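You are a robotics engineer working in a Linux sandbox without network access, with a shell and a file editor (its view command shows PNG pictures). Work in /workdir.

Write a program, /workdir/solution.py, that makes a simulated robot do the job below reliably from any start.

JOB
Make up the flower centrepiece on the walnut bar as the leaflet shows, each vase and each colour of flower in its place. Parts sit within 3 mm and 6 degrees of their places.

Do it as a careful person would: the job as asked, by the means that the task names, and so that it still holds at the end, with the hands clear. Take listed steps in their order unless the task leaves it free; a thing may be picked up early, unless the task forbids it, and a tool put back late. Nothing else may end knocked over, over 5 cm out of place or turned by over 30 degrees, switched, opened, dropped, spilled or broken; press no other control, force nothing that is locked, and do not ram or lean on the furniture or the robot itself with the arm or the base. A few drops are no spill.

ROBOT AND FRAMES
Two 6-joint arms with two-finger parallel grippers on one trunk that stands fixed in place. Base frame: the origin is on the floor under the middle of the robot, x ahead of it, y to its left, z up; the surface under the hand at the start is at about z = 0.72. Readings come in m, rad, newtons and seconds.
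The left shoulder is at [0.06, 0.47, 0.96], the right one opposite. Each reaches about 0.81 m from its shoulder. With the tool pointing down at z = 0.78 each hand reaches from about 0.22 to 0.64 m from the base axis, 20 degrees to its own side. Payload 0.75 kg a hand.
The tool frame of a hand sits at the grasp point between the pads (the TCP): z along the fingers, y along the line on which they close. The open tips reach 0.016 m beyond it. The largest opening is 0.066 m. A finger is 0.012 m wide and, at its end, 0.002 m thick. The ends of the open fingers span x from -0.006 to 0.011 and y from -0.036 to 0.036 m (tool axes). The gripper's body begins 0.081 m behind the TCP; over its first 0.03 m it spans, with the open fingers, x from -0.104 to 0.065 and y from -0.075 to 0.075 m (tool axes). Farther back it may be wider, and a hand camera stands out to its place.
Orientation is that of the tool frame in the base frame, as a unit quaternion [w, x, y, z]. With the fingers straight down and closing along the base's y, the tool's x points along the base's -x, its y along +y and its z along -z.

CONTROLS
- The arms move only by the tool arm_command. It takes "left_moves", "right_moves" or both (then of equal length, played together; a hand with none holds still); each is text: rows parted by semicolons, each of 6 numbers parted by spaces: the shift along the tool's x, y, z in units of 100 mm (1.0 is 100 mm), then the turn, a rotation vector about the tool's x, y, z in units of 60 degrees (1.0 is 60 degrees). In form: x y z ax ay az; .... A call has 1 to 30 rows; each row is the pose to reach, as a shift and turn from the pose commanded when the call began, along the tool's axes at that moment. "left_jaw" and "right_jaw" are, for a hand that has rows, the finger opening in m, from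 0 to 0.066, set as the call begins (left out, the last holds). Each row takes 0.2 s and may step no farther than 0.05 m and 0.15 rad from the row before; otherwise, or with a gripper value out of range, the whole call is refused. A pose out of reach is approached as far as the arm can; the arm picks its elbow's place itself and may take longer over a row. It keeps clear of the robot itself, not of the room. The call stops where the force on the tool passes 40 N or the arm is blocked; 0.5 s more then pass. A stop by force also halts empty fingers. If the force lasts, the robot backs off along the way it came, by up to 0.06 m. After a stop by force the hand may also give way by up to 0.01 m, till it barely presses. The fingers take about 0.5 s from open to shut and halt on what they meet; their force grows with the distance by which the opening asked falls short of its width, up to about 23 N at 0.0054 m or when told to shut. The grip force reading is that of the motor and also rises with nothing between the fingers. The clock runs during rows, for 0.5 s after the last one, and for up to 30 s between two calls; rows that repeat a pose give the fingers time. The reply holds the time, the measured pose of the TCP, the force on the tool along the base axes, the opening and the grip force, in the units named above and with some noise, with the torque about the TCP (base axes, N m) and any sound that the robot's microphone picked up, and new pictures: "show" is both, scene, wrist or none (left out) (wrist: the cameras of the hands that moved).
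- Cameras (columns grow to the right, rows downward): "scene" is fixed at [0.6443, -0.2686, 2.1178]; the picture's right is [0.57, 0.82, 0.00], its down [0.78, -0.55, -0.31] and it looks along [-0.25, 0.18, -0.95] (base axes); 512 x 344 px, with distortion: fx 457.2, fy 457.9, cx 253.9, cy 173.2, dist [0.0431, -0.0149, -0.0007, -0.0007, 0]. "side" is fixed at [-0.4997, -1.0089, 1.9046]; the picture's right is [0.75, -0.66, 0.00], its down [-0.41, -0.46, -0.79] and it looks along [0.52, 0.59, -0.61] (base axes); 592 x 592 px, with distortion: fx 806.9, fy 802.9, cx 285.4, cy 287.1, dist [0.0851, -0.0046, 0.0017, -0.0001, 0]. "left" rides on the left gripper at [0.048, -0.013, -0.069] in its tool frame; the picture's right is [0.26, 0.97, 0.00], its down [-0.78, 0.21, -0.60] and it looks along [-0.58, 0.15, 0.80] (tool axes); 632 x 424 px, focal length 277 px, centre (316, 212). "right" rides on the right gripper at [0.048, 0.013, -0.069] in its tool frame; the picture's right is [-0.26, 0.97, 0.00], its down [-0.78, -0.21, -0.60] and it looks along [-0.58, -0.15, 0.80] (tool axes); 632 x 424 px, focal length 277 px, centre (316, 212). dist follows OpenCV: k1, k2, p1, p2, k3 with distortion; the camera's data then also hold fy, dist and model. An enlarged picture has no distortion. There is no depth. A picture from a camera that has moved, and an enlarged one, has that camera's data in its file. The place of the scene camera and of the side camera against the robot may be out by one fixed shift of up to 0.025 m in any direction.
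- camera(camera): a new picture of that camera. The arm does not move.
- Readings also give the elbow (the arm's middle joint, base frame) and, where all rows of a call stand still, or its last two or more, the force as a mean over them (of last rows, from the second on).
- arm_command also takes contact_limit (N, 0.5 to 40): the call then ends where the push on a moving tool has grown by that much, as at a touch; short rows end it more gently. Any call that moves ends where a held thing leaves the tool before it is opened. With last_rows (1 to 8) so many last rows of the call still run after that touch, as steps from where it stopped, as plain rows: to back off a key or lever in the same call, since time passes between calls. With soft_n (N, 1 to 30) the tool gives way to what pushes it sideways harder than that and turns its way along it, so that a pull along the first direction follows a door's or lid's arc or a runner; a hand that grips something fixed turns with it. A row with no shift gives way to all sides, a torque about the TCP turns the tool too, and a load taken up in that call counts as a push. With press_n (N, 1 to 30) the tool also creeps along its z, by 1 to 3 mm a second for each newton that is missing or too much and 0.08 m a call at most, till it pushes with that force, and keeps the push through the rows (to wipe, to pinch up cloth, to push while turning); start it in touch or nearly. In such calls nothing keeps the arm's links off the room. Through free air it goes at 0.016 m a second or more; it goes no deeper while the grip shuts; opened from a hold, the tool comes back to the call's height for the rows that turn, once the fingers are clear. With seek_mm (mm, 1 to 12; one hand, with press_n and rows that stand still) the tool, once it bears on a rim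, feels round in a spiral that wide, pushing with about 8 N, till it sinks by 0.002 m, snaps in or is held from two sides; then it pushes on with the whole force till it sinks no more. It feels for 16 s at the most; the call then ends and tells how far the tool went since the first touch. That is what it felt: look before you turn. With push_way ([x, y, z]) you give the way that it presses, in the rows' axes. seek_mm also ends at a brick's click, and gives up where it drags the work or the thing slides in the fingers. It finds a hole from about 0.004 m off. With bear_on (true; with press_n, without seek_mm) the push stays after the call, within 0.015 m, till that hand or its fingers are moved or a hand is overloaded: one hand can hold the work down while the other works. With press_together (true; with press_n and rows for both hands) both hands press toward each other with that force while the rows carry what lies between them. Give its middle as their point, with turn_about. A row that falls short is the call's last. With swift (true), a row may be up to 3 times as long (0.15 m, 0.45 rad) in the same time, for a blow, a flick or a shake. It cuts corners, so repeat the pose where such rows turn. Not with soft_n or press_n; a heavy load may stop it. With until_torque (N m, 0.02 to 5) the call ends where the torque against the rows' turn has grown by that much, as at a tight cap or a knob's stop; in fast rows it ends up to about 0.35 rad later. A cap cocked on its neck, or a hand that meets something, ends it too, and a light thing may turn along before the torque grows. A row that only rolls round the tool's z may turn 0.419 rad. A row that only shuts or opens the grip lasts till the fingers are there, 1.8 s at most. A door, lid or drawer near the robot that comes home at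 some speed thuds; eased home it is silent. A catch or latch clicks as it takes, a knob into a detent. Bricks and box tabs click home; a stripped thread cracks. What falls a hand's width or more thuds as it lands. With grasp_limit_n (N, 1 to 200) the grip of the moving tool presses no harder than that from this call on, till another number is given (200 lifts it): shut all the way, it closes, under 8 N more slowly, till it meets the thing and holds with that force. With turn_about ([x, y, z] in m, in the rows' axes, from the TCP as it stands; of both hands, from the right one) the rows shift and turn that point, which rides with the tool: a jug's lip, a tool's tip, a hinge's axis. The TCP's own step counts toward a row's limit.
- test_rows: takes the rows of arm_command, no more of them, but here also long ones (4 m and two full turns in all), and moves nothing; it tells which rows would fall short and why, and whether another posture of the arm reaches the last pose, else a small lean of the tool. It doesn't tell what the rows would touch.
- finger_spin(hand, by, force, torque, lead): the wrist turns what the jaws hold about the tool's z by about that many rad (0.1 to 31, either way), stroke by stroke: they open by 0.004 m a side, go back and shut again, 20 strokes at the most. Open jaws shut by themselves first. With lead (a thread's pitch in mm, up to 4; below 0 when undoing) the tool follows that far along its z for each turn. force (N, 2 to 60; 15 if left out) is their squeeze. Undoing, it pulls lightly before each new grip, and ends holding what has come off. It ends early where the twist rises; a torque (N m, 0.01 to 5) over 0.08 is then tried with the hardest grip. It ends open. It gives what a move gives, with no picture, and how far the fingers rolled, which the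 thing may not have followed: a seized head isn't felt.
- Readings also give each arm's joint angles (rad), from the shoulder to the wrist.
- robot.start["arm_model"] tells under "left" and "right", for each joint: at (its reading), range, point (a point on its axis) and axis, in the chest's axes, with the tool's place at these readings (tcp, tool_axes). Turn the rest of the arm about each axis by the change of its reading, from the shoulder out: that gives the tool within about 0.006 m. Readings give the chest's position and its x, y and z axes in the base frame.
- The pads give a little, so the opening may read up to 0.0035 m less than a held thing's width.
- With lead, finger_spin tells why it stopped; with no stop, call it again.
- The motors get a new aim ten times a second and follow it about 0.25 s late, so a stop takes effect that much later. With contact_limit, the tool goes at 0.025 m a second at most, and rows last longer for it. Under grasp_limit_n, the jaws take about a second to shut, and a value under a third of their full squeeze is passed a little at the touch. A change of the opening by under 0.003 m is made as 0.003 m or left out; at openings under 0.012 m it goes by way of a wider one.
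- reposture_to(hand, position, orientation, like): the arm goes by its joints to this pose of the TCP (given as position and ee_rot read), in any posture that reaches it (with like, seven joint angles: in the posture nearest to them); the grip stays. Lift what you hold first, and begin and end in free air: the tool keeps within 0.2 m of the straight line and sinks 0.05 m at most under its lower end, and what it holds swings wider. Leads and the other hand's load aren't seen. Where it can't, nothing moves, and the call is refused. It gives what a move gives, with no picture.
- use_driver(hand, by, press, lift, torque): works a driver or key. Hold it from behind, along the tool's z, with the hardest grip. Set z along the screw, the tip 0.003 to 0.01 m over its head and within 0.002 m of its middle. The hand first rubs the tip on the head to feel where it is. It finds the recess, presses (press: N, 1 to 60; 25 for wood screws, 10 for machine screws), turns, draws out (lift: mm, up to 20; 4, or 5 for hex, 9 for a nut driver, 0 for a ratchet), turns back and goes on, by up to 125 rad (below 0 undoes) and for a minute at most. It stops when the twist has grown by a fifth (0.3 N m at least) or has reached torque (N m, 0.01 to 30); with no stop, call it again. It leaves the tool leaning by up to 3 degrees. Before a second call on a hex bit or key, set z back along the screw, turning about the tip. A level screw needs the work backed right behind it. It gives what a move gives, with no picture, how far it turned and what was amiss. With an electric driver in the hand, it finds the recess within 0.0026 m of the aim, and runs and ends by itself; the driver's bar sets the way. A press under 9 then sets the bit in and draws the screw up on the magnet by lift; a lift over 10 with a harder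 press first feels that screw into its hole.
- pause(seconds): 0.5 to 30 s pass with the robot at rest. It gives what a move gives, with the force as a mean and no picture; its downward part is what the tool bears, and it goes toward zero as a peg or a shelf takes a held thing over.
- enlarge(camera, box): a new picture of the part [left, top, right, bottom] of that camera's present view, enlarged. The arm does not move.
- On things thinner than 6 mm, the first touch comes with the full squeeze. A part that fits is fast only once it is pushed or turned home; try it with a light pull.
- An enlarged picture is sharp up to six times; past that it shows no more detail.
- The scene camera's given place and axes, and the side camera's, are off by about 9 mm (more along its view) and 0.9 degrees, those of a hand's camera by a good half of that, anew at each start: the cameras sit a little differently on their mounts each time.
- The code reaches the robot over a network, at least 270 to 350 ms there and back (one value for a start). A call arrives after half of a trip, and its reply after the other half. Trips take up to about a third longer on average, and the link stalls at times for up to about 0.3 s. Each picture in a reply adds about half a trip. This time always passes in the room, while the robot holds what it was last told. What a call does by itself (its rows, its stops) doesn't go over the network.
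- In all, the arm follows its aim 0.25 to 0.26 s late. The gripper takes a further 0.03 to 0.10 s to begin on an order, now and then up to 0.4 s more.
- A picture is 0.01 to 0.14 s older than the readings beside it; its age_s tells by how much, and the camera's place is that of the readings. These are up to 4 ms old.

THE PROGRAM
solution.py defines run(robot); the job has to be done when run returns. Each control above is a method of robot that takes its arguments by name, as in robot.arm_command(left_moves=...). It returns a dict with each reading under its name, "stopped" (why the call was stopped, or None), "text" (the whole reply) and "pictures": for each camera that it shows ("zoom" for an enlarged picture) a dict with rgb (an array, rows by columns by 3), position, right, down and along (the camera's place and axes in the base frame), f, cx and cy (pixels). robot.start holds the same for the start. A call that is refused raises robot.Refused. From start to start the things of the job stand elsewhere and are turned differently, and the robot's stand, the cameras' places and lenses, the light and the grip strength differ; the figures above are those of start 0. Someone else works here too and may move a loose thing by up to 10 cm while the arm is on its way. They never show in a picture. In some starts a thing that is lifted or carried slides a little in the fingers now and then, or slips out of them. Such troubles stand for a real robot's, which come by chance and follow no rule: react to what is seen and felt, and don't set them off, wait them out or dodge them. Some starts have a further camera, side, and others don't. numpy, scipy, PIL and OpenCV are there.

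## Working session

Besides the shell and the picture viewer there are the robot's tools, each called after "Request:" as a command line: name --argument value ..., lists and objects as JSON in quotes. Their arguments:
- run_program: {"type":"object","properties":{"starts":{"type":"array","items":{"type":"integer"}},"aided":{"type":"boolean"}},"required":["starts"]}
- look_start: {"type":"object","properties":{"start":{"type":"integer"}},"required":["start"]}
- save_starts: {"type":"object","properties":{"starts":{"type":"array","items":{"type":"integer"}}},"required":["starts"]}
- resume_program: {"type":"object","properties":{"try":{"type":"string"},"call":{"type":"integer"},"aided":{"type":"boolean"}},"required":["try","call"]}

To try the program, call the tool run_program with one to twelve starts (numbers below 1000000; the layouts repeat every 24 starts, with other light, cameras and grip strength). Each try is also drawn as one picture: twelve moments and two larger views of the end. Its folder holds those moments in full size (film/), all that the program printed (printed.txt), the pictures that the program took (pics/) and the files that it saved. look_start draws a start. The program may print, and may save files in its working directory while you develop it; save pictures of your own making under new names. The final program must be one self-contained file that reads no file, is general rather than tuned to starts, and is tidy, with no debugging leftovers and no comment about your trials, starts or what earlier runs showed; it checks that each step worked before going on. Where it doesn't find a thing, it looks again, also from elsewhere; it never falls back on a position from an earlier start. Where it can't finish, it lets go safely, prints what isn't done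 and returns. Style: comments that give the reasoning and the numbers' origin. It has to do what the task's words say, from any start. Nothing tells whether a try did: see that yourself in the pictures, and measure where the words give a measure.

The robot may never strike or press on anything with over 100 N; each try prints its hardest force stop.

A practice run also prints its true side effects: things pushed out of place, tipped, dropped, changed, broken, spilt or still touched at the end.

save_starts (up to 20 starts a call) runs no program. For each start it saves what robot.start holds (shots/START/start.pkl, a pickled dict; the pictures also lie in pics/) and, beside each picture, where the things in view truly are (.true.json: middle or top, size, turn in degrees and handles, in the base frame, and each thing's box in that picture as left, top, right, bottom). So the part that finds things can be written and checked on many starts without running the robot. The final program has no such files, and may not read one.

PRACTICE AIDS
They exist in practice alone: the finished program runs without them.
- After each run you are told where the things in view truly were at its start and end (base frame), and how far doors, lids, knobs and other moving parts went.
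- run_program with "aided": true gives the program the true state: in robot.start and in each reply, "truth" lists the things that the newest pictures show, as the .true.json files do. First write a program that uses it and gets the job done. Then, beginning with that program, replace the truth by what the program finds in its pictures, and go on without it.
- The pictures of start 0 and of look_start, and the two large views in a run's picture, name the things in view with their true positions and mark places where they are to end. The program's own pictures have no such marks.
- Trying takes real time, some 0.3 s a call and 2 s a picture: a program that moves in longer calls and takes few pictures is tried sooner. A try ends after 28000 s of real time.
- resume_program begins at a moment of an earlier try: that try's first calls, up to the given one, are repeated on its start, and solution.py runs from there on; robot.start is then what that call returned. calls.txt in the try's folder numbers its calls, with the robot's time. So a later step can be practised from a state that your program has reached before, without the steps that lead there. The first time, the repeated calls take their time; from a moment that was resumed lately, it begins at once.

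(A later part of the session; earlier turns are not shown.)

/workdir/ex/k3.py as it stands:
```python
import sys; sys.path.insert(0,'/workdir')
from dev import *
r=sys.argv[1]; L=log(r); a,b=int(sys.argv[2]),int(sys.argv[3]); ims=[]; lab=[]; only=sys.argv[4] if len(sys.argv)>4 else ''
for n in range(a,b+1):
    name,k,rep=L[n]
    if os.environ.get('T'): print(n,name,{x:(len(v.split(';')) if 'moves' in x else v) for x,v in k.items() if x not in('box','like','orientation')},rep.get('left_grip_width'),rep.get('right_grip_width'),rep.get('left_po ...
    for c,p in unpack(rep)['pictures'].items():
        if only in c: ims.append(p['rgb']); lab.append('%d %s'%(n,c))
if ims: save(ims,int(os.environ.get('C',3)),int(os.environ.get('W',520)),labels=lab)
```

```bash
cd /workdir && sed -n '/def take/,/def check_grip/p' src/j_skills.py; grep -n "fl2\|insert flower 2\|reseat" runs/032_start103/notes.txt | head
```

```text
    def take(self, part, grasp, heading):
        """Look at a part from above, measure it again from close by, grip it and lift it clear."""
        arm = grasp.arm
        # One picture tells little of a thin stem or a fallen part, so the first is from another side.
        twice = part.kind == "flower" or part.stray
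        expected = grasp.merits(part, grasp.opening, self.things(part)).max()
        first = self.watch(arm, around(part), heading + twice * np.pi / 2, 0.9)
        self.locate(part, [first], [p for p in self.parts if p is part or p.place is None and part.place is None
                                    and not p.stray and not part.stray and norm(p.foot - part.foot) < 0.13])
        merit, heading = best_heading(grasp.merits(part, grasp.opening, self.things(part)))
        note("take", part.kind, grasp.name, np.degrees(heading).round(), merit)  #DBG
        if merit < 0.5 * max(expected, 0):
            raise Replan()
        self.come_near(part, grasp, heading)
        self.locate(part, [arm.look()] + [first] * twice, [part])
        self.close_on(part, grasp, heading)
        for rider in self.parts:
            rider.lost |= part.mouth > 0 and not rider.mouth and rider.place is not None and rider.place == part.place
        part.place, part.stray = None, False
        self.set_bar(self.bar)
        tcp, axes = arm.pose()
        arm.glide(tcp + part.way_out(), axes, 0.005, free=not part.sunk)
        part.sunk = 0.0

    def come_near(self, part, grasp, heading):
        tcp, axes = grasp.pose(part.foot, heading, part.axis)
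        self.travel(grasp.arm, grasp.arm.solve(tcp - BACK_OFF * axes[:, 2], axes), jaw=grasp.opening)

    def close_on(self, part, grasp, heading):
        """Go the last stretch along the fingers and shut them; their opening tells whether they have it."""
        arm = grasp.arm
        tcp, axes = grasp.pose(part.foot, heading, part.axis)
        arm.home_in(tcp - 0.8 * BACK_OFF * axes[:, 2], axes, 0.002, tries=3)
        arm.glide(tcp, axes, 0.006)
        arm.home_in(tcp, axes, 0.0012)
        arm.set_jaw(0)
        note("shut", (1000 * (arm.pose()[0] - tcp) @ axes).round(1), arm.width)  #DBG
        arm.grasp = copy.copy(grasp)
        if not max(grasp.thickness - 0.0045, EMPTY) < arm.width < grasp.thickness + 0.003:  # the pads give by 0.0035
            self.back_off(arm, grasp.opening)
            raise Setback("the fingers did not close on the %s" % part.kind)
        arm.hold(part)
        arm.grasp.foot[1] -= (arm.grasp.foot + grasp.height * arm.grasp.axis)[1]  # the fingers centre it

    @staticmethod
    def back_off(arm, opening):
        arm.set_jaw(opening)
        arm.follow(arm.way_back(BACK_OFF))

    def both_views(self, arm, part):
        middle = part.foot + (part.sunk + min((part.height - part.sunk) / 2, 0.04)) * part.axis
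        return [arm.look(), self.other(arm).look(middle, 0.14)]

    def check_grip(self, arm, socket=None, more=()):
829:[1080 2500s] insert flower 2 left 0 [-0.76  0.89  1.08  1.31  0.32 -1.45]
844:[1099 2528s] NB reseat 2 ('left', 0.073, 65) -24.0000
939:[1201 2826s] insert flower 2 left 0 [-0.79  0.91  1.13  1.86  0.43 -2.03]
```

```bash
cd /workdir && awk '/insert flower 2/{f=1} f{print}' runs/032_start103/notes.txt | cut -c1-200 | head -230
```

```text
[1080 2500s] insert flower 2 left 0 [-0.76  0.89  1.08  1.31  0.32 -1.45]
[1084 2505s] align 238 324 [-0.2  0.1  1.3] [[-0.3, -0.3, 0.1], [0.4, 0.2, -0.1]]
[1084 2505s] measure flower [[45, 45], [93, 95]] [-0.3  0.1 -0.1  0.7 -1.1] 0.99 0.005
[1084 2505s] slide along 2.0000
[1084 2505s] measure flower [[43, 43], [94, 95]] [-0.   0.  -1.7  0.7  0.7] 0.99 0.005
[1091 2516s] align 253 350 [-0.4 -0.4  2.7] [[0.1, -0.4, 0.2], [0.0, 0.5, -0.3]]
[1091 2516s] measure flower [[6, 6], [51, 53]] [ 0.2  0.2 -1.   0.4  1.5] 0.97 0.027
[1091 2516s] lowered [ 1.6 -1.7  5.8] [-0.9 -1.7]
[1094 2521s] home [-0.4 -0.8  1.6] [-0.8 -1.6]
[1094 2521s] inserted flower 2 0
[1099 2528s] align 370 479 [-0.2  0.3 -1.6] [[0.3, -0.3, 0.0], [-0.2, 0.2, -0.0]]
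[1099 2528s] measure flower [[64, 64], [54, 62]] [-0.5  0.9 -0.7 24.8  5.2] 0.94 0.005
[1099 2528s] END flower 2 [-4.9 -1.1 -0. ] [8. 3.] 0.9365
[1099 2528s] REPLAN
[1099 2528s] === in place 0.2433
[1099 2528s] NB reseat 2 ('left', 0.073, 65) -24.0000
[1099 2528s] way left 0.7800 0.0139
[1100 2534s] way right 0.7800 0.0102
[1100 2534s] watch right 0.7344 0.2600 [-15.4991  28.    ]
[1105 2541s] align 379 495 [ 0.  -0.1 -0. ] [[0.1, -0.4, -0.2], [-0.1, 0.4, 0.1]]
[1105 2541s] measure flower [[64, 64], [58, 62]] [-0.5 -0.1 -0.7 23.9  7. ] 0.97 0.005
[1105 2541s] END flower 2 [-4.8 -1.  -0. ] [7.9 2.9] 0.9683
[1108 2549s] shut [-1.8  1.8  1.2] 0.0027
[1112 2554s] align 193 310 [ 0.1  0.1 -1.1] [[0.1, -0.3, 0.7], [-0.1, 0.3, 0.3]]
[1112 2554s] measure flower [[4, 8], [18, 45]] [ 1.  -0.4 -1.  -6.3 -0.6] 0.42 0.028
[1112 2554s] measure flower [[5, 8], [32, 37]] [  1.4  -1.7   0.6 -21.2  37.4] 0.82 0.027
[1112 2554s] lowered [-2.1 -3.8  8.5] [-5.3  4.9]
[1116 2561s] align 237 330 [-0.1 -0.2  2.5] [[0.0, -0.3, -0.4], [0.0, 0.4, -0.0]]
[1116 2561s] measure flower [[6, 6], [45, 46]] [  2.1  -0.5  -1.1  18.6 -30.2] 0.98 0.028
[1116 2561s] lowered [-2.6 -0.9  3.1] [ 1.1 -0.4]
[1136 2583s] align 211 349 [-0.  -0.2  0.4] [[-0.1, -0.1, -0.5], [0.1, 0.1, 0.1]]
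[1136 2583s] measure flower [[4, 4], [35, 47]] [  0.5  -0.5  -1.3 -13.    3.5] 0.76 0.028
[1136 2583s] measure flower [[4, 4], [42, 52]] [  0.9   0.   -0.6 -11.5   6.2] 0.82 0.029
[1136 2583s] lowered [ 1.7 -3.9  1.5] [-4.9  1. ]
[1140 2590s] align 232 344 [-0.1  0.3 -3.4] [[-0.1, -0.3, -0.5], [0.1, 0.2, 0.0]]
[1140 2590s] measure flower [[3, 3], [23, 47]] [  2.   -0.7  -1.2 -24.5  11.3] 0.52 0.028
[1140 2590s] measure flower [[2, 4], [49, 58]] [ 1.3  0.1  1.3 -7.8 11.1] 0.82 0.029
[1140 2590s] lowered [  7.8 -11.1   3.4] [-5.9  5.8]
[1141 2597s] SETBACK the stem missed the vase 
[1141 2597s] way right 0.7800 0.0176
[1143 2603s] find_bar 463 558 [1.1 0.1 2.2]
[1143 2603s] === plan flower white 2 held 0.1884 direct 0.0352 relay 0.0000
[1143 2603s] way left 0.9300 0.0020
[1144 2608s] way right 0.7800 0.0115
[1144 2608s] watch right 0.6702 0.2600 [-15.4993  28.    ]
[1149 2619s] align 159 267 [ 0.  -0.3  0.5] [[0.0, 0.0, 0.0], [-0.0, 0.1, -0.3]]
[1149 2619s] measure flower [[6, 40], [76, 95]] [ -0.1   0.6   0.   65.7 -13.2] 0.36 0.011
[1149 2619s] measure flower [[39, 41], [85, 98]] [ -0.6  -0.4  -0.9 -43.3 -33.2] 0.89 0.005
[1149 2619s] slide along 9.0000
[1149 2619s] measure flower [[40, 41], [86, 89]] [-0.   0.1 -0.8 -1.9 -1.7] 0.97 0.005
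[1149 2619s] REPLAN
[1149 2619s] === plan flower white 2 held 0.1887 direct 0.0000 relay 0.0000
[1149 2619s] NB put aside flower [0.367 0.068 0.748] [ 0.5  -0.86  0.15]
[1149 2619s] way left 0.9900 0.0037
[1154 2640s] SETBACK no way to bring a flower to socket 3 
[1154 2640s] way left 0.7800 0.0260
[1155 2646s] way right 0.7800 0.0124
[1157 2652s] find_bar 630 753 [1.  0.2 1.7]
[1166 2652s] survey True 19 {'white': 1}
[1166 2652s] NB hunt flower white
[1166 2652s] way right 0.7800 0.0272
[1166 2652s] watch right 0.2361 0.3300 [147.2423  36.    ]
[1169 2675s] way right 0.7800 0.0291
[1169 2675s] watch right 0.7106 0.3300 [ 2.7577 46.    ]
[1171 2682s] measure flower [[51, 118], [61, 118]] [  0.7  -1.3  -2.  -39.  -48. ] 0.47 0.007
[1171 2682s] measure flower [[45, 132], [55, 118]] [  0.1  -0.4  -0.1 -40.2 -40. ] 0.40 0.006
[1171 2682s] measure flower [[36, 142], [96, 142]] [ -0.7   0.7   0.8   3.1 -15.4] 0.38 0.007
[1171 2682s] measure flower [[31, 138], [98, 144]] [  1.3  -3.4   2.1 -23.7 -26.8] 0.36 0.008
[1171 2682s] measure flower [[21, 132], [73, 128]] [ 1.9 -1.2 -0.3 14.7 23.6] 0.30 0.009
[1171 2682s] measure flower [[17, 128], [64, 140]] [ 1.7 -2.4  1.7 -8.3 -4.1] 0.27 0.008
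[1171 2682s] measure flower [[62, 136], [81, 126]] [  0.2  -3.3  -0.9 -30.6  -9.6] 0.55 0.005
[1171 2682s] measure flower [[53, 118], [26, 118]] [  0.3  -2.    1.7 -23.9   9.2] 0.33 0.008
[1171 2682s] measure flower [[72, 130], [66, 133]] [  2.   -1.8  -1.4 -53.7   0.3] 0.52 0.006
[1171 2682s] measure flower [[66, 136], [73, 126]] [  1.4  -1.3  -0.5   4.6 -41. ] 0.53 0.006
[1171 2682s] NB stray flower [ 0.242 -0.137  0.8  ] [ 0.58 -0.76  0.31] 0.5247
[1171 2682s] way left 0.7800 0.0925
[1171 2682s] watch left 0.7906 0.2600 [ 7.2423 36.    ]
[1173 2719s] way left 0.7800 0.0427
[1173 2719s] watch left 0.8496 0.3300 [-7.2423 46.    ]
[1176 2728s] measure flower [[105, 111], [128, 132]] [ -0.5   1.3   0.6 -16.4  33.3] 0.96 0.005
[1176 2728s] measure flower [[99, 118], [119, 132]] [-0.8  1.3  1.  -5.5 18. ] 0.87 0.006
[1176 2728s] measure flower [[45, 128], [108, 132]] [  1.1  -0.2  -0.6 -62.7  17.7] 0.48 0.007
[1176 2728s] measure flower [[101, 118], [117, 132]] [-0.6  2.8  0.3 13.1 38.6] 0.87 0.006
[1176 2728s] measure flower [[30, 118], [18, 118]] [  0.5  -0.6   0.4  10.4 -32.8] 0.20 0.008
[1176 2728s] measure flower [[105, 111], [128, 132]] [-0.8  1.1  0.7 -6.8 28.8] 0.96 0.005
[1176 2728s] measure flower [[107, 118], [113, 132]] [ -1.7   2.8  -3.3  19.  -60.6] 0.88 0.006
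[1176 2728s] measure flower [[105, 111], [128, 132]] [-0.7  0.7 -2.2 -5.1 98.4] 0.96 0.005
[1176 2728s] measure flower [[107, 132], [32, 132]] [  0.3  -1.    0.1   0.6 -12.9] 0.38 0.008
[1176 2728s] measure flower [[88, 91], [102, 118]] [ -1.1   1.3   0.  -30.9  26.7] 0.91 0.007
[1176 2728s] NB stray flower [0.366 0.07  0.732] [ 0.48 -0.87  0.15] 0.9588
[1176 2728s] way left 0.7800 0.0780
[1177 2764s] way right 0.7800 0.0653
[1178 2771s] === plan flower white 2 free 0.1887 direct 0.1865 relay 0.0000
[1178 2771s] way left 0.7800 0.0112
[1178 2771s] watch left 1.1607 0.2100 [ 7.0475 46.    ]
[1180 2780s] measure flower [[126, 132]] [-0.4  0.9 -0.   7.  -3. ] 0.95 0.019
[1180 2780s] measure flower [[126, 132]] [-0.3 -0.  -0.   7.9 -3.2] 0.95 0.019
[1180 2780s] locate [-0.7 -0.2  0.4] 0.9545
[1180 2780s] take flower ('left', 0.073, 73) -60.0000 0.7894
[1180 2780s] way left 0.7800 0.0104
[1182 2788s] measure flower [[104, 104], [126, 132]] [-0.8  0.9  0.2 -5.5  1.3] 0.97 0.005
[1182 2788s] measure flower [[103, 104], [126, 132]] [ 0.1 -0.1  0.2 -5.5  1.4] 0.97 0.005
[1182 2788s] locate [ 0.4 -0.  -0.1] 0.9746
[1193 2802s] shut [ 0.4 -0.2  1.2] 0.0025
[1194 2804s] === plan flower white 2 held 0.1887 direct 0.1544 relay 0.0000
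[1194 2804s] way left 1.0200 0.0045
[1196 2816s] way right 0.7800 0.0076
[1196 2816s] watch right 0.7737 0.2600 [-19.5172  20.    ]
[1201 2826s] align 149 227 [0.5 0.5 1.4] [[-0.3, -0.1, -0.0], [0.1, -0.1, -0.0]]
[1201 2826s] measure flower [[39, 40], [84, 92]] [ 0.6  0.7  0.1 14.2  0.9] 0.93 0.005
[1201 2826s] insert flower 2 left 0 [-0.79  0.91  1.13  1.86  0.43 -2.03]
[1205 2832s] align 160 250 [0.8 0.3 0.5] [[-0.6, -0.1, 0.2], [0.3, -0.0, 0.0]]
[1205 2832s] measure flower [[40, 41], [80, 86]] [ 0.5 -0.3  0.5 -2.3  0.6] 0.94 0.005
[1215 2846s] align 195 302 [-0.7 -0.6  3.3] [[0.2, 0.6, -0.0], [0.1, -0.4, 0.2]]
[1215 2846s] measure flower [[6, 6], [34, 38]] [ 0.4  0.6  0.1  4.  -0.8] 0.91 0.028
[1215 2846s] lowered [0.3 1.1 6.3] [-0.2 -1.8]
[1231 2865s] home [-0.3 -1.3  0.6] [-0.9 -1.3]
[1231 2865s] inserted flower 2 0
[1236 2872s] align 291 450 [-0.8  0.7 -4.5] [[0.9, -0.1, -1.1], [-0.6, -0.2, 0.1]]
[1236 2872s] measure flower [[11, 64], [16, 58]] [ 0.5 -1.4 -0.   3.4 38.6] 0.22 0.016
[1236 2872s] unclear flower 2 [3.2 5.1 0. ] [-0.8  1.8] 0.2213
[1236 2872s] way left 0.7800 0.0022
[1236 2872s] watch left 0.9479 0.2100 [22.3341 28.    ]
[1238 2881s] way right 0.7800 0.0069
[1238 2881s] watch right 0.9115 0.2600 [31.4827 36.    ]
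[1244 2890s] align 447 675 [ 0.7 -0.5 -3.7] [[-0.4, 0.7, 0.1], [0.2, -0.5, 0.1]]
[1244 2890s] measure flower [[17, 64], [37, 63]] [ -0.9   0.8  -0.1  13.6 -16.8] 0.43 0.008
[1244 2890s] unclear flower 2 [-1.4 -2.2  0.1] [ 4.6 -0.1] 0.4252
[1244 2890s] way left 0.7800 0.0306
[1244 2890s] watch left 1.0754 0.1700 [21.085 20.   ]
[1246 2898s] way right 0.7800 0.0078
[1246 2898s] watch right 0.7961 0.2100 [33.0729 28.    ]
[1252 2906s] align 338 496 [ 0.4 -0.2 -1.9] [[-0.2, 0.3, 0.0], [0.1, -0.2, 0.3]]
[1252 2906s] measure flower [[16, 58], [26, 70]] [ -1.8   0.3   1.   25.  -12. ] 0.33 0.013
[1252 2906s] unclear flower 2 [ 6.2 -3.3  1.7] [-8.5  1.6] 0.3281
[1252 2906s] way left 0.7800 0.0029
[1252 2906s] watch left 0.7186 0.2100 [-3.02 36.  ]
[1255 2917s] way right 0.7800 0.0096
[1255 2917s] watch right 0.8606 0.2600 [-2.6419 36.    ]
[1261 2926s] align 407 598 [ 0.2 -0.3  1.1] [[0.3, 0.9, 0.3], [-0.4, -0.8, 0.8]]
[1261 2926s] measure flower [[17, 60], [30, 78]] [-2.  -0.5 -0.2 35.3  5.5] 0.34 0.009
[1261 2926s] unclear flower 2 [ 2.3 -1.4  0.1] [ 2.4 -4.6] 0.3406
[1261 2926s] NB gone flower 2
[1261 2926s] way left 0.8700 0.0013
[1261 2926s] watch left 0.5917 0.2100 [ 2.5743 28.    ]
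[1263 2933s] way right 0.7800 0.0395
[1263 2933s] watch right 0.6395 0.3300 [-18.7056  36.    ]
[1269 2942s] align 386 478 [ 0.2 -0.2  0.9] [[0.3, 0.4, 0.5], [-0.4, -0.3, 0.2]]
[1269 2942s] measure short [[15, 96], [39, 97]] [ -0.7   0.8   0.5 -39.2  -0.8] 0.28 0.008
[1269 2942s] measure short [[26, 102], [24, 102]] [ 0.5 -0.2  0.1 -8.9 12. ] 0.25 0.007
[1269 2942s] unclear short 2 [-0.9  0.6  0.5] [ 0.5 -2.2] 0.2798
[1269 2942s] way left 0.7800 0.0068
[1269 2942s] watch left 0.6681 0.2100 [-8.9426 20.    ]
[1271 2951s] way right 0.7800 0.0526
[1271 2951s] watch right 0.6488 0.2600 [ 2.6827 20.    ]
[1277 2960s] align 313 413 [-0.4  0.1  2.1] [[0.3, 0.3, 0.1], [-0.2, -0.4, 0.1]]
[1277 2960s] measure short [[17, 68], [43, 67]] [ 0.3  0.2  0.6 -9.3  1.1] 0.41 0.009
[1277 2960s] measure short [[29, 67], [27, 67]] [  1.6  -0.2  -0.7   4.2 -14.1] 0.42 0.008
[1277 2960s] unclear short 2 [-0.6  1.4 15.3] [-0.9  0.1] 0.4179
[1277 2960s] way left 0.7800 0.0059
[1277 2960s] watch left 0.6187 0.2100 [16.7049 28.    ]
[1279 2969s] way right 0.7800 0.0236
[1279 2969s] watch right 0.4765 0.2600 [-3.1868 36.    ]
[1285 2979s] align 396 478 [ 0.1  0.3 -1.6] [[0.2, 0.7, 0.6], [-0.3, -0.7, 0.7]]
[1285 2979s] measure short [[17, 96], [28, 95]] [ -0.2   0.4   0.6  -5.4 -21.6] 0.24 0.006
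[1285 2979s] measure short [[26, 93], [26, 100]] [ 0.  -0.3 -0.  -8.3 -5.3] 0.27 0.006
[1285 2979s] unclear short 2 [0.1 0.3 1.1] [ 6.8 -7.6] 0.2694
[1285 2979s] NB gone short 2
[1285 2979s] SETBACK the flower does not sit right 
[1285 2979s] way left 0.7800 0.0101
[1286 2987s] way right 0.7800 0.0157
[1288 2993s] find_bar 589 669 [0.  0.1 4. ]
[1295 2993s] survey True 18 {'white': 1}
[1295 2993s] NB hunt short None
[1295 2993s] way left 0.7800 0.0845
[1295 2993s] watch left 0.9075 0.3300 [ 2.4968 28.    ]
[1297 3007s] way right 0.7800 0.0377
[1297 3007s] watch right 0.7079 0.2600 [-8.7646 28.    ]
[1303 3019s] align 426 530 [ 0.2 -0.2  1.4] [[0.1, 0.5, -0.4], [-0.2, -0.4, 0.2]]
[1303 3019s] measure short [[17, 102], [55, 102]] [ 0.4  0.1 -0.8 -7.7  0.6] 0.31 0.006
[1303 3019s] measure short [[25, 102], [27, 102]] [ -0.2   0.2   0.1 -14.3  -4.6] 0.25 0.006
[1303 3019s] unclear short 2 [-0.2  0.7 -0.8] [ 0.1 -0.4] 0.3130
[1303 3019s] way left 0.7800 0.0067
[1303 3019s] watch left 0.6437 0.2100 [-9.0479 28.    ]
[1305 3025s] way right 0.7800 0.0258
[1305 3025s] watch right 1.2342 0.2100 [ 2.5939 20.    ]
[1311 3033s] align 280 374 [ 0.1  0.1 -0.6] [[0.5, 0.4, 0.4], [-0.5, -0.4, 0.2]]
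[1311 3033s] measure short [[11, 102], [39, 70]] [  0.5   0.5  -0.1 -15.5  -5.8] 0.26 0.012
[1311 3033s] measure short [[25, 102], [30, 102]] [ 0.9 -0.7 -0.5  5.  19.5] 0.27 0.006
[1311 3033s] unclear short 2 [1.3 0.9 3.4] [  2.6 -10.9] 0.2696
[1311 3033s] way left 0.7800 0.0109
[1311 3033s] watch left 0.8061 0.3300 [16.7825 28.    ]
[1313 3039s] way right 0.7800 0.0405
[1313 3039s] watch right 0.7651 0.2600 [-23.1554  28.    ]
[1319 3047s] align 388 477 [ 0.1 -0.1  0.6] [[0.2, 0.5, -0.3], [-0.3, -0.4, 0.1]]
[1319 3047s] measure short [[11, 102], [44, 102]] [  0.7   0.1  -0.1 -26.1  -0.9] 0.26 0.007
[1319 3047s] measure short [[24, 102], [35, 102]] [  1.    0.8   0.2 -44.1 -34.4] 0.29 0.005
[1319 3047s] unclear short 2 [-2.5  2.2  9.5] [  4.3 -11.8] 0.2892
[1319 3047s] NB gone short 2
[1319 3047s] way right 0.7800 0.0401
[1319 3047s] watch right 1.1180 0.2100 [-2.7577 36.    ]
[1321 3054s] way right 0.7800 0.0251
[1321 3054s] watch right 1.1431 0.1700 [22.7577 56.    ]
[1324 3064s] measure short [[56, 116], [47, 98]] [  0.4   0.6  -1.2  -8.5 -30.7] 0.48 0.011
[1324 3064s] measure short [[61, 98], [56, 134]] [-0.1 -0.1  0.8  0.5 30.7] 0.50 0.007
[1324 3064s] measure short [[65, 134], [37, 98]] [-0.3 -0.1 -0.4 16.2  2.9] 0.44 0.011
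[1324 3064s] measure short [[69, 116], [35, 115]] [-0.5  0.2  0.2 -5.9 42.6] 0.44 0.007
[1324 3064s] measure short [[35, 116], [34, 102]] [-0.1 -0.8  0.9 -6.   6.2] 0.32 0.012
[1324 3064s] measure short [[89, 113], [42, 116]] [  0.9  -1.8   2.  -37.2  -2.3] 0.49 0.005
[1324 3064s] measure short [[62, 134], [40, 102]] [  0.1  -0.3   0.1  10.6 -20.7] 0.43 0.008
[1324 3064s] measure short [[78, 110], [53, 116]] [-0.2 -0.6  0.   7.  -3.4] 0.58 0.006
[1324 3064s] measure short [[49, 114], [42, 116]] [ -0.3  -0.5   0.4 -29.5 -15.8] 0.40 0.007
[1324 3064s] measure short [[101, 134], [51, 134]] [  0.5  -0.3   0.2 -31.6  -4.2] 0.51 0.004
[1324 3064s] measure short [[59, 98], [47, 115]] [  0.1   0.4  -0.  -10.4   0.9] 0.50 0.007
[1324 3064s] NB stray short [ 0.47  -0.063  0.763] [-0.14 -0.99 -0.03] 0.5043
[1324 3064s] way left 0.7800 0.0242
[1324 3064s] watch left -0.8046 0.2600 [ 7.2423 28.    ]
[1326 3099s] way left 0.7800 0.0056
[1326 3099s] watch left -0.8316 0.2100 [-27.2423  46.    ]
[1328 3108s] measure short [[43, 43], [92, 96]] [ 0.9 -1.4 -0.7  3.7  0.7] 0.97 0.007
[1328 3108s] measure short [[50, 55], [68, 78]] [ -0.3  -0.4  -0.3 -12.   -0.4] 0.89 0.008
[1328 3108s] measure short [[21, 29], [33, 70]] [-1.2 -1.2  1.  15.5 39.4] 0.55 0.023
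[1328 3108s] measure short [[21, 31], [53, 77]] [-1.8  1.   1.1 20.6  2.4] 0.69 0.019
[1328 3108s] measure short [[37, 68], [48, 88]] [ -0.1  -0.1   0.3 -24.4   2.1] 0.54 0.011
[1328 3108s] measure short [[64, 126], [55, 134]] [ -1.4   2.2   1.1 -39.8  23.3] 0.46 0.007
[1328 3108s] measure short [[11, 27], [51, 96]] [  0.4  -0.1   1.9 -27.   69.8] 0.50 0.016
[1328 3108s] measure short [[34, 61], [50, 122]] [ -0.2   1.6   0.5 -23.3  24.8] 0.46 0.012
[1328 3108s] measure short [[31, 68], [44, 109]] [-1.4  1.6  0.8 21.4 10.9] 0.42 0.015
[1328 3108s] measure short [[36, 63], [50, 105]] [  0.6   0.9   0.5   2.  -14. ] 0.51 0.010
[1328 3108s] measure short [[47, 52], [98, 111]] [-0.4  0.4  0.4  5.3  6.2] 0.89 0.007
```

```bash
cd /workdir && T=1 python3 ex/k3.py 032_start103 1105 1240 2>&1 | cut -c1-220 | head -150
```

```text
1105 enlarge {'camera': 'right'} None None None None None
1106 arm_command {'left_moves': 1} 0.0244 0.066 [0.5812, 0.0213, 0.8487] [0.5324, -0.0972, 0.9315] None
1107 arm_command {'left_moves': 9} 0.0244 0.066 [0.618, 0.0061, 0.8275] [0.5322, -0.0971, 0.9318] None
1108 arm_command {'left_jaw': 0.0, 'left_moves': 4} 0.0027 0.066 [0.6202, 0.0077, 0.8278] [0.532, -0.097, 0.932] None
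1109 arm_command {'left_moves': 8} 0.0025 0.066 [0.6178, 0.0194, 0.835] [0.5317, -0.0969, 0.9322] None
1110 arm_command {'left_moves': 1, 'show': 'wrist'} 0.0025 0.066 [0.6178, 0.019, 0.8358] [0.5316, -0.0968, 0.9323] None
1111 pause {'seconds': 0.5} 0.0025 0.066 [0.6176, 0.0188, 0.8363] [0.5316, -0.0968, 0.9324] None
1112 enlarge {'camera': 'right'} None None None None None
1113 arm_command {'left_moves': 7} 0.0025 0.066 [0.6088, 0.0118, 0.8316] [0.5313, -0.0966, 0.9328] None
1114 arm_command {'left_moves': 1, 'show': 'wrist'} 0.0025 0.066 [0.6085, 0.0115, 0.8318] [0.5313, -0.0966, 0.9329] None
1115 pause {'seconds': 0.5} 0.0025 0.066 [0.6079, 0.011, 0.8323] [0.5312, -0.0966, 0.9331] None
1116 enlarge {'camera': 'right'} None None None None None
1117 arm_command {'left_moves': 1} 0.0025 0.066 [0.6094, 0.0095, 0.8329] [0.531, -0.0966, 0.9335] None
1118 arm_command {'left_moves': 1} 0.0027 0.066 [0.6105, 0.0097, 0.8338] [0.531, -0.0965, 0.9336] None
1119 arm_command {'left_moves': 1} 0.0029 0.066 [0.6109, 0.0092, 0.8351] [0.531, -0.0965, 0.9337] None
1120 arm_command {'left_moves': 1} 0.0025 0.066 [0.6111, 0.0082, 0.8354] [0.5309, -0.0965, 0.9338] None
1121 arm_command {'left_moves': 1} 0.0027 0.066 [0.611, 0.008, 0.8351] [0.5309, -0.0965, 0.9339] None
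1122 arm_command {'left_moves': 1} 0.0027 0.066 [0.6101, 0.008, 0.8346] [0.5309, -0.0964, 0.934] None
1123 arm_command {'left_moves': 1} 0.0027 0.066 [0.6097, 0.008, 0.8341] [0.5308, -0.0963, 0.9341] None
1124 arm_command {'left_moves': 1} 0.0029 0.066 [0.6096, 0.0081, 0.8334] [0.5308, -0.0963, 0.9342] None
1125 arm_command {'left_moves': 1} 0.0027 0.066 [0.6098, 0.008, 0.833] [0.5308, -0.0963, 0.9344] None
1126 arm_command {'left_moves': 1} 0.0027 0.066 [0.6095, 0.008, 0.8323] [0.5308, -0.0962, 0.9345] None
1127 arm_command {'left_moves': 1} 0.0027 0.066 [0.6087, 0.0075, 0.8318] [0.5307, -0.0962, 0.9346] None
1128 arm_command {'left_moves': 1} 0.0027 0.066 [0.6085, 0.0072, 0.8313] [0.5309, -0.0962, 0.9346] None
1129 arm_command {'left_moves': 1} 0.0025 0.066 [0.6101, 0.0084, 0.8313] [0.5309, -0.0962, 0.9347] None
1130 arm_command {'left_moves': 1} 0.0027 0.066 [0.6092, 0.0089, 0.831] [0.5309, -0.0961, 0.9347] None
1131 arm_command {'left_moves': 1} 0.0027 0.066 [0.609, 0.0092, 0.8306] [0.5309, -0.0961, 0.9348] None
1132 arm_command {'left_moves': 1} 0.0027 0.066 [0.6093, 0.0089, 0.8304] [0.5309, -0.0961, 0.9349] None
1133 arm_command {'left_moves': 3} 0.0025 0.066 [0.6066, 0.0141, 0.8303] [0.5308, -0.0961, 0.935] None
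1134 arm_command {'left_moves': 1, 'show': 'wrist'} 0.0025 0.066 [0.6067, 0.0147, 0.8303] [0.5308, -0.096, 0.9351] None
1135 pause {'seconds': 0.5} 0.0025 0.066 [0.6067, 0.015, 0.8304] [0.5307, -0.096, 0.9351] None
1136 enlarge {'camera': 'right'} None None None None None
1137 arm_command {'left_moves': 5} 0.0025 0.066 [0.6027, 0.0096, 0.8304] [0.5306, -0.0959, 0.9354] None
1138 arm_command {'left_moves': 1, 'show': 'wrist'} 0.0025 0.066 [0.603, 0.0097, 0.8302] [0.5306, -0.0959, 0.9355] None
1139 pause {'seconds': 0.5} 0.0025 0.066 [0.6034, 0.009, 0.8298] [0.5306, -0.0959, 0.9356] None
1140 enlarge {'camera': 'right'} None None None None None
1141 arm_command {'left_moves': 18} 0.0025 0.066 [0.6077, 0.0177, 0.8809] [0.5308, -0.0958, 0.9362] None
1142 arm_command {'right_moves': 27} 0.0025 0.066 [0.608, 0.0183, 0.8824] [0.2214, -0.4843, 1.096] None
1143 enlarge {'camera': 'scene'} None None None None None
1144 arm_command {'left_moves': 13} 0.0025 0.066 [0.6035, 0.0099, 0.8995] [0.2218, -0.4846, 1.097] None
1145 arm_command {'right_jaw': 0.066, 'right_moves': 27} 0.0025 0.066 [0.6035, 0.0088, 0.9001] [0.5347, -0.097, 0.9318] None
1146 arm_command {'right_moves': 1, 'show': 'wrist'} 0.0025 0.066 [0.6035, 0.0087, 0.9001] [0.5348, -0.0968, 0.932] None
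1147 arm_command {'left_moves': 1, 'show': 'wrist'} 0.0025 0.066 [0.6034, 0.0086, 0.9002] [0.5349, -0.0966, 0.9322] None
1148 pause {'seconds': 0.5} 0.0025 0.066 [0.6034, 0.0084, 0.9002] [0.535, -0.0963, 0.9324] None
1149 enlarge {'camera': 'right'} None None None None None
1150 arm_command {'left_moves': 30} 0.0025 0.066 [0.4038, 0.0812, 0.9818] [0.5354, -0.0953, 0.933] None
1151 arm_command {'left_moves': 18} 0.0025 0.066 [0.3637, 0.0672, 0.7666] [0.5355, -0.095, 0.933] None
1152 arm_command {'left_moves': 6} 0.0025 0.066 [0.3635, 0.0681, 0.7494] [0.5355, -0.0948, 0.933] None
1153 arm_command {'left_jaw': 0.031, 'left_moves': 4} 0.0315 0.066 [0.3632, 0.0673, 0.7491] [0.5355, -0.0946, 0.9328] None
1154 arm_command {'left_moves': 9} 0.0315 0.066 [0.3662, 0.064, 0.8054] [0.5355, -0.0945, 0.9327] None
1155 arm_command {'left_moves': 27} 0.0315 0.066 [0.2244, 0.4943, 1.0995] [0.5355, -0.0942, 0.9326] None
1156 arm_command {'right_moves': 27} 0.0315 0.066 [0.2248, 0.4946, 1.1005] [0.2215, -0.485, 1.0954] None
1157 enlarge {'camera': 'scene'} None None None None None
1158 camera {'camera': 'scene'} None None None None None
1159 enlarge {'camera': 'scene'} None None None None None
1160 camera {'camera': 'scene'} None None None None None
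1161 enlarge {'camera': 'scene'} None None None None None
1162 enlarge {'camera': 'scene'} None None None None None
1163 enlarge {'camera': 'scene'} None None None None None
1164 enlarge {'camera': 'scene'} None None None None None
1165 enlarge {'camera': 'scene'} None None None None None
1166 enlarge {'camera': 'scene'} None None None None None
1167 arm_command {'right_jaw': 0.066, 'right_moves': 30} 0.0315 0.066 [0.2248, 0.4948, 1.1022] [0.3576, -0.3358, 0.9742] None
1168 arm_command {'right_jaw': 0.066, 'right_moves': 16} 0.0315 0.066 [0.2249, 0.4948, 1.1024] [0.4346, -0.2238, 0.9119] None
1169 arm_command {'right_moves': 1, 'show': 'wrist'} 0.0315 0.066 [0.2249, 0.4949, 1.1024] [0.4347, -0.2237, 0.912] None
1170 arm_command {'right_jaw': 0.066, 'right_moves': 20} 0.0315 0.066 [0.2248, 0.4949, 1.1026] [0.2668, -0.3335, 0.9385] None
1171 arm_command {'right_moves': 1, 'show': 'wrist'} 0.0315 0.066 [0.2248, 0.4949, 1.1026] [0.2666, -0.3335, 0.9384] None
1172 arm_command {'left_jaw': 0.066, 'left_moves': 27} 0.0655 0.066 [0.3669, 0.1612, 0.8631] [0.2649, -0.3343, 0.9378] None
1173 arm_command {'left_moves': 1, 'show': 'wrist'} 0.0655 0.066 [0.3671, 0.161, 0.8632] [0.2649, -0.3343, 0.9378] None
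1174 arm_command {'left_jaw': 0.066, 'left_moves': 30} 0.0655 0.066 [0.2455, 0.0861, 0.9553] [0.2649, -0.3343, 0.9378] None
1175 arm_command {'left_jaw': 0.066, 'left_moves': 2} 0.0655 0.066 [0.2454, 0.086, 0.9556] [0.2649, -0.3344, 0.9379] None
1176 arm_command {'left_moves': 1, 'show': 'wrist'} 0.0655 0.066 [0.2453, 0.0859, 0.9558] [0.2649, -0.3344, 0.9379] None
1177 arm_command {'left_moves': 25} 0.0655 0.066 [0.2244, 0.4935, 1.0982] [0.2649, -0.3344, 0.9381] None
1178 arm_command {'right_moves': 30} 0.0655 0.066 [0.2238, 0.4936, 1.0997] [0.2211, -0.4865, 1.0979] None
1179 arm_command {'left_jaw': 0.066, 'left_moves': 28} 0.0655 0.066 [0.3066, 0.0205, 0.8522] [0.2215, -0.4866, 1.099] None
1180 arm_command {'left_moves': 1, 'show': 'wrist'} 0.0655 0.066 [0.3065, 0.0203, 0.8522] [0.2216, -0.4867, 1.0992] None
1181 arm_command {'left_jaw': 0.024, 'left_moves': 29} 0.0244 0.066 [0.3705, 0.0533, 0.7952] [0.2218, -0.4869, 1.0995] None
1182 arm_command {'left_moves': 1, 'show': 'wrist'} 0.0244 0.066 [0.3706, 0.0533, 0.7951] [0.2218, -0.4869, 1.0996] None
1183 arm_command {'left_moves': 1} 0.0244 0.066 [0.3683, 0.0561, 0.7865] [0.2219, -0.4869, 1.0997] None
1184 arm_command {'left_moves': 1} 0.0244 0.066 [0.3676, 0.0571, 0.7834] [0.2219, -0.4869, 1.0998] None
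1185 arm_command {'left_moves': 1} 0.0244 0.066 [0.369, 0.0544, 0.7886] [0.2219, -0.4869, 1.0998] None
1186 arm_command {'left_moves': 9} 0.0244 0.066 [0.3668, 0.0634, 0.7403] [0.222, -0.487, 1.0999] None
1187 arm_command {'left_moves': 1} 0.0244 0.066 [0.3664, 0.0591, 0.7457] [0.222, -0.487, 1.1] None
1188 arm_command {'left_moves': 1} 0.0244 0.066 [0.3669, 0.0559, 0.746] [0.222, -0.487, 1.1] None
1189 arm_command {'left_moves': 1} 0.0244 0.066 [0.3673, 0.0621, 0.7408] [0.222, -0.487, 1.1] None
1190 arm_command {'left_moves': 1} 0.0244 0.066 [0.367, 0.0611, 0.7407] [0.222, -0.4871, 1.1] None
1191 arm_command {'left_moves': 1} 0.0244 0.066 [0.3664, 0.0607, 0.7408] [0.222, -0.4871, 1.1003] None
1192 arm_command {'left_moves': 1} 0.0244 0.066 [0.3662, 0.061, 0.741] [0.222, -0.4871, 1.1003] None
1193 arm_command {'left_jaw': 0.0, 'left_moves': 4} 0.0025 0.066 [0.3659, 0.0612, 0.741] [0.222, -0.4871, 1.1003] None
1194 arm_command {'left_moves': 4} 0.0025 0.066 [0.3626, 0.0648, 0.7508] [0.2221, -0.4871, 1.1004] None
1195 arm_command {'left_moves': 30} 0.0025 0.066 [0.5635, 0.0766, 1.0101] [0.2221, -0.4872, 1.1005] None
1196 arm_command {'left_moves': 17} 0.0025 0.066 [0.6153, 0.0127, 0.909] [0.2221, -0.4872, 1.1005] None
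1197 arm_command {'right_jaw': 0.066, 'right_moves': 27} 0.0025 0.066 [0.6155, 0.0141, 0.9073] [0.5226, -0.11, 0.8893] None
1198 arm_command {'right_moves': 1, 'show': 'wrist'} 0.0025 0.066 [0.6156, 0.0142, 0.907] [0.5227, -0.1098, 0.8895] None
1199 arm_command {'left_moves': 1, 'show': 'wrist'} 0.0025 0.066 [0.6156, 0.0141, 0.9065] [0.5229, -0.1096, 0.8896] None
1200 pause {'seconds': 0.5} 0.0025 0.066 [0.6156, 0.0143, 0.9062] [0.5229, -0.1092, 0.8895] None
1201 enlarge {'camera': 'right'} None None None None None
1202 arm_command {'left_moves': 4} 0.0025 0.066 [0.6159, 0.0092, 0.9031] [0.5232, -0.1088, 0.8897] None
1203 arm_command {'left_moves': 1, 'show': 'wrist'} 0.0025 0.066 [0.6158, 0.009, 0.9033] [0.5232, -0.1087, 0.8898] None
1204 pause {'seconds': 0.5} 0.0025 0.066 [0.6158, 0.0088, 0.9034] [0.5233, -0.1086, 0.8899] None
1205 enlarge {'camera': 'right'} None None None None None
1206 arm_command {'left_moves': 1} 0.0025 0.066 [0.6129, 0.0103, 0.8911] [0.5234, -0.1084, 0.89] None
1207 arm_command {'left_moves': 1} 0.0025 0.066 [0.6158, 0.0107, 0.8972] [0.5235, -0.1083, 0.89] None
1208 arm_command {'left_moves': 1} 0.0025 0.066 [0.6156, 0.0128, 0.8927] [0.5235, -0.1082, 0.89] None
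1209 arm_command {'left_moves': 1} 0.0025 0.066 [0.6163, 0.0124, 0.9003] [0.5235, -0.1081, 0.8901] None
1210 arm_command {'left_moves': 1} 0.0025 0.066 [0.6121, 0.0116, 0.894] [0.5236, -0.1082, 0.8901] None
1211 arm_command {'left_moves': 1} 0.0025 0.066 [0.612, 0.0119, 0.8934] [0.5236, -0.1082, 0.8901] None
1212 arm_command {'left_moves': 14} 0.0025 0.066 [0.6116, 0.0095, 0.8322] [0.5237, -0.1079, 0.89] None
1213 arm_command {'left_moves': 1, 'show': 'wrist'} 0.0025 0.066 [0.6116, 0.0093, 0.8323] [0.5237, -0.1079, 0.89] None
1214 pause {'seconds': 0.5} 0.0025 0.066 [0.6115, 0.009, 0.8324] [0.5237, -0.1078, 0.89] None
1215 enlarge {'camera': 'right'} None None None None None
1216 arm_command {'left_moves': 1} 0.0025 0.066 [0.6086, 0.0072, 0.8272] [0.5237, -0.1077, 0.89] None
1217 arm_command {'left_moves': 1} 0.0025 0.066 [0.6073, 0.0081, 0.8267] [0.5236, -0.1074, 0.8899] None
1218 arm_command {'left_moves': 1} 0.0025 0.066 [0.6086, 0.0093, 0.8291] [0.5236, -0.1074, 0.8899] None
1219 arm_command {'left_moves': 1} 0.0025 0.066 [0.609, 0.0092, 0.8295] [0.5236, -0.1073, 0.8899] None
1220 arm_command {'left_moves': 1} 0.0025 0.066 [0.6104, 0.0105, 0.8284] [0.5236, -0.1073, 0.8899] None
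1221 arm_command {'left_moves': 1} 0.0025 0.066 [0.6082, 0.0106, 0.8241] [0.5236, -0.1073, 0.8898] None
1222 arm_command {'left_moves': 1} 0.0025 0.066 [0.6076, 0.0079, 0.8267] [0.5236, -0.1072, 0.8898] None
1223 arm_command {'left_moves': 1} 0.0025 0.066 [0.6091, 0.0102, 0.8278] [0.5236, -0.1072, 0.8898] None
1224 arm_command {'left_moves': 1} 0.0025 0.066 [0.6093, 0.0117, 0.827] [0.5236, -0.1072, 0.8897] None
1225 arm_command {'left_moves': 1} 0.0025 0.066 [0.6075, 0.0091, 0.8257] [0.5236, -0.1071, 0.8897] None
1226 arm_command {'left_moves': 1} 0.0025 0.066 [0.6092, 0.0098, 0.827] [0.5236, -0.1071, 0.8897] None
1227 arm_command {'left_moves': 1} 0.0025 0.066 [0.6097, 0.0099, 0.8268] [0.5236, -0.1071, 0.8896] None
1228 arm_command {'left_moves': 1} 0.0025 0.066 [0.61, 0.0114, 0.8261] [0.5236, -0.1071, 0.8896] None
1229 arm_command {'left_moves': 1} 0.0025 0.066 [0.61, 0.0116, 0.8257] [0.5236, -0.107, 0.8896] None
1230 arm_command {'left_moves': 1} 0.0025 0.066 [0.6101, 0.0115, 0.8262] [0.5236, -0.107, 0.8896] None
1231 arm_command {'left_moves': 1} 0.0025 0.066 [0.6101, 0.0113, 0.8266] [0.5236, -0.107, 0.8895] None
1232 arm_command {'left_jaw': 0.031, 'left_moves': 4} 0.0315 0.066 [0.6102, 0.0109, 0.8269] [0.5236, -0.107, 0.8895] None
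1233 arm_command {'left_moves': 9} 0.0315 0.066 [0.5588, 0.026, 0.8423] [0.5235, -0.1069, 0.8894] None
1234 arm_command {'left_moves': 1, 'show': 'wrist'} 0.0315 0.066 [0.5586, 0.0261, 0.8425] [0.5235, -0.1069, 0.8894] None
1235 pause {'seconds': 0.5} 0.0315 0.066 [0.5585, 0.026, 0.8427] [0.5235, -0.1069, 0.8893] None
1236 enlarge {'camera': 'right'} None None None None None
1237 arm_command {'left_jaw': 0.066, 'left_moves': 29} 0.0655 0.066 [0.5287, 0.0682, 0.9184] [0.5235, -0.1068, 0.8891] None
1238 arm_command {'left_moves': 1, 'show': 'wrist'} 0.0655 0.066 [0.5289, 0.0682, 0.9189] [0.5235, -0.1068, 0.8891] None
1239 arm_command {'right_jaw': 0.066, 'right_moves': 15} 0.0655 0.066 [0.529, 0.0679, 0.9203] [0.5548, -0.1013, 0.9578] None
1240 arm_command {'right_moves': 1, 'show': 'wrist'} 0.0655 0.066 [0.5291, 0.0679, 0.9207] [0.5549, -0.1013, 0.9579] None
```

```bash
cd /workdir && cat ex/k3.py | head -40; python3 ex/k3.py 032_start103 1099 1150 right
```

```text
import sys; sys.path.insert(0,'/workdir')
from dev import *
r=sys.argv[1]; L=log(r); a,b=int(sys.argv[2]),int(sys.argv[3]); ims=[]; lab=[]; only=sys.argv[4] if len(sys.argv)>4 else ''
for n in range(a,b+1):
    name,k,rep=L[n]
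    if os.environ.get('T'): print(n,name,{x:(len(v.split(';')) if 'moves' in x else v) for x,v in k.items() if x not in('box','like','orientation')},rep.get('left_grip_width'),rep.get('right_grip_width'),rep.get('left_position'),rep.get('right_position'),rep.get('stopped'))
    for c,p in unpack(rep)['pictures'].items():
        if only in c: ims.append(p['rgb']); lab.append('%d %s'%(n,c))
if ims: save(ims,int(os.environ.get('C',3)),int(os.environ.get('W',520)),labels=lab)
```

View /workdir/v/m.png

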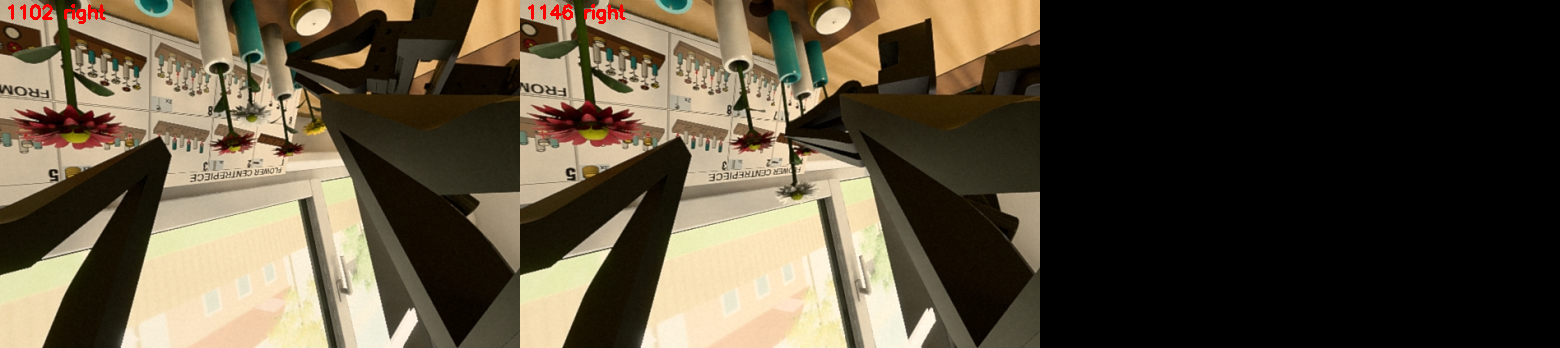

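```bash
cd /workdir && C=4 W=400 python3 ex/k3.py 032_start103 1099 1150 zoom
```

```text
(no output)
```

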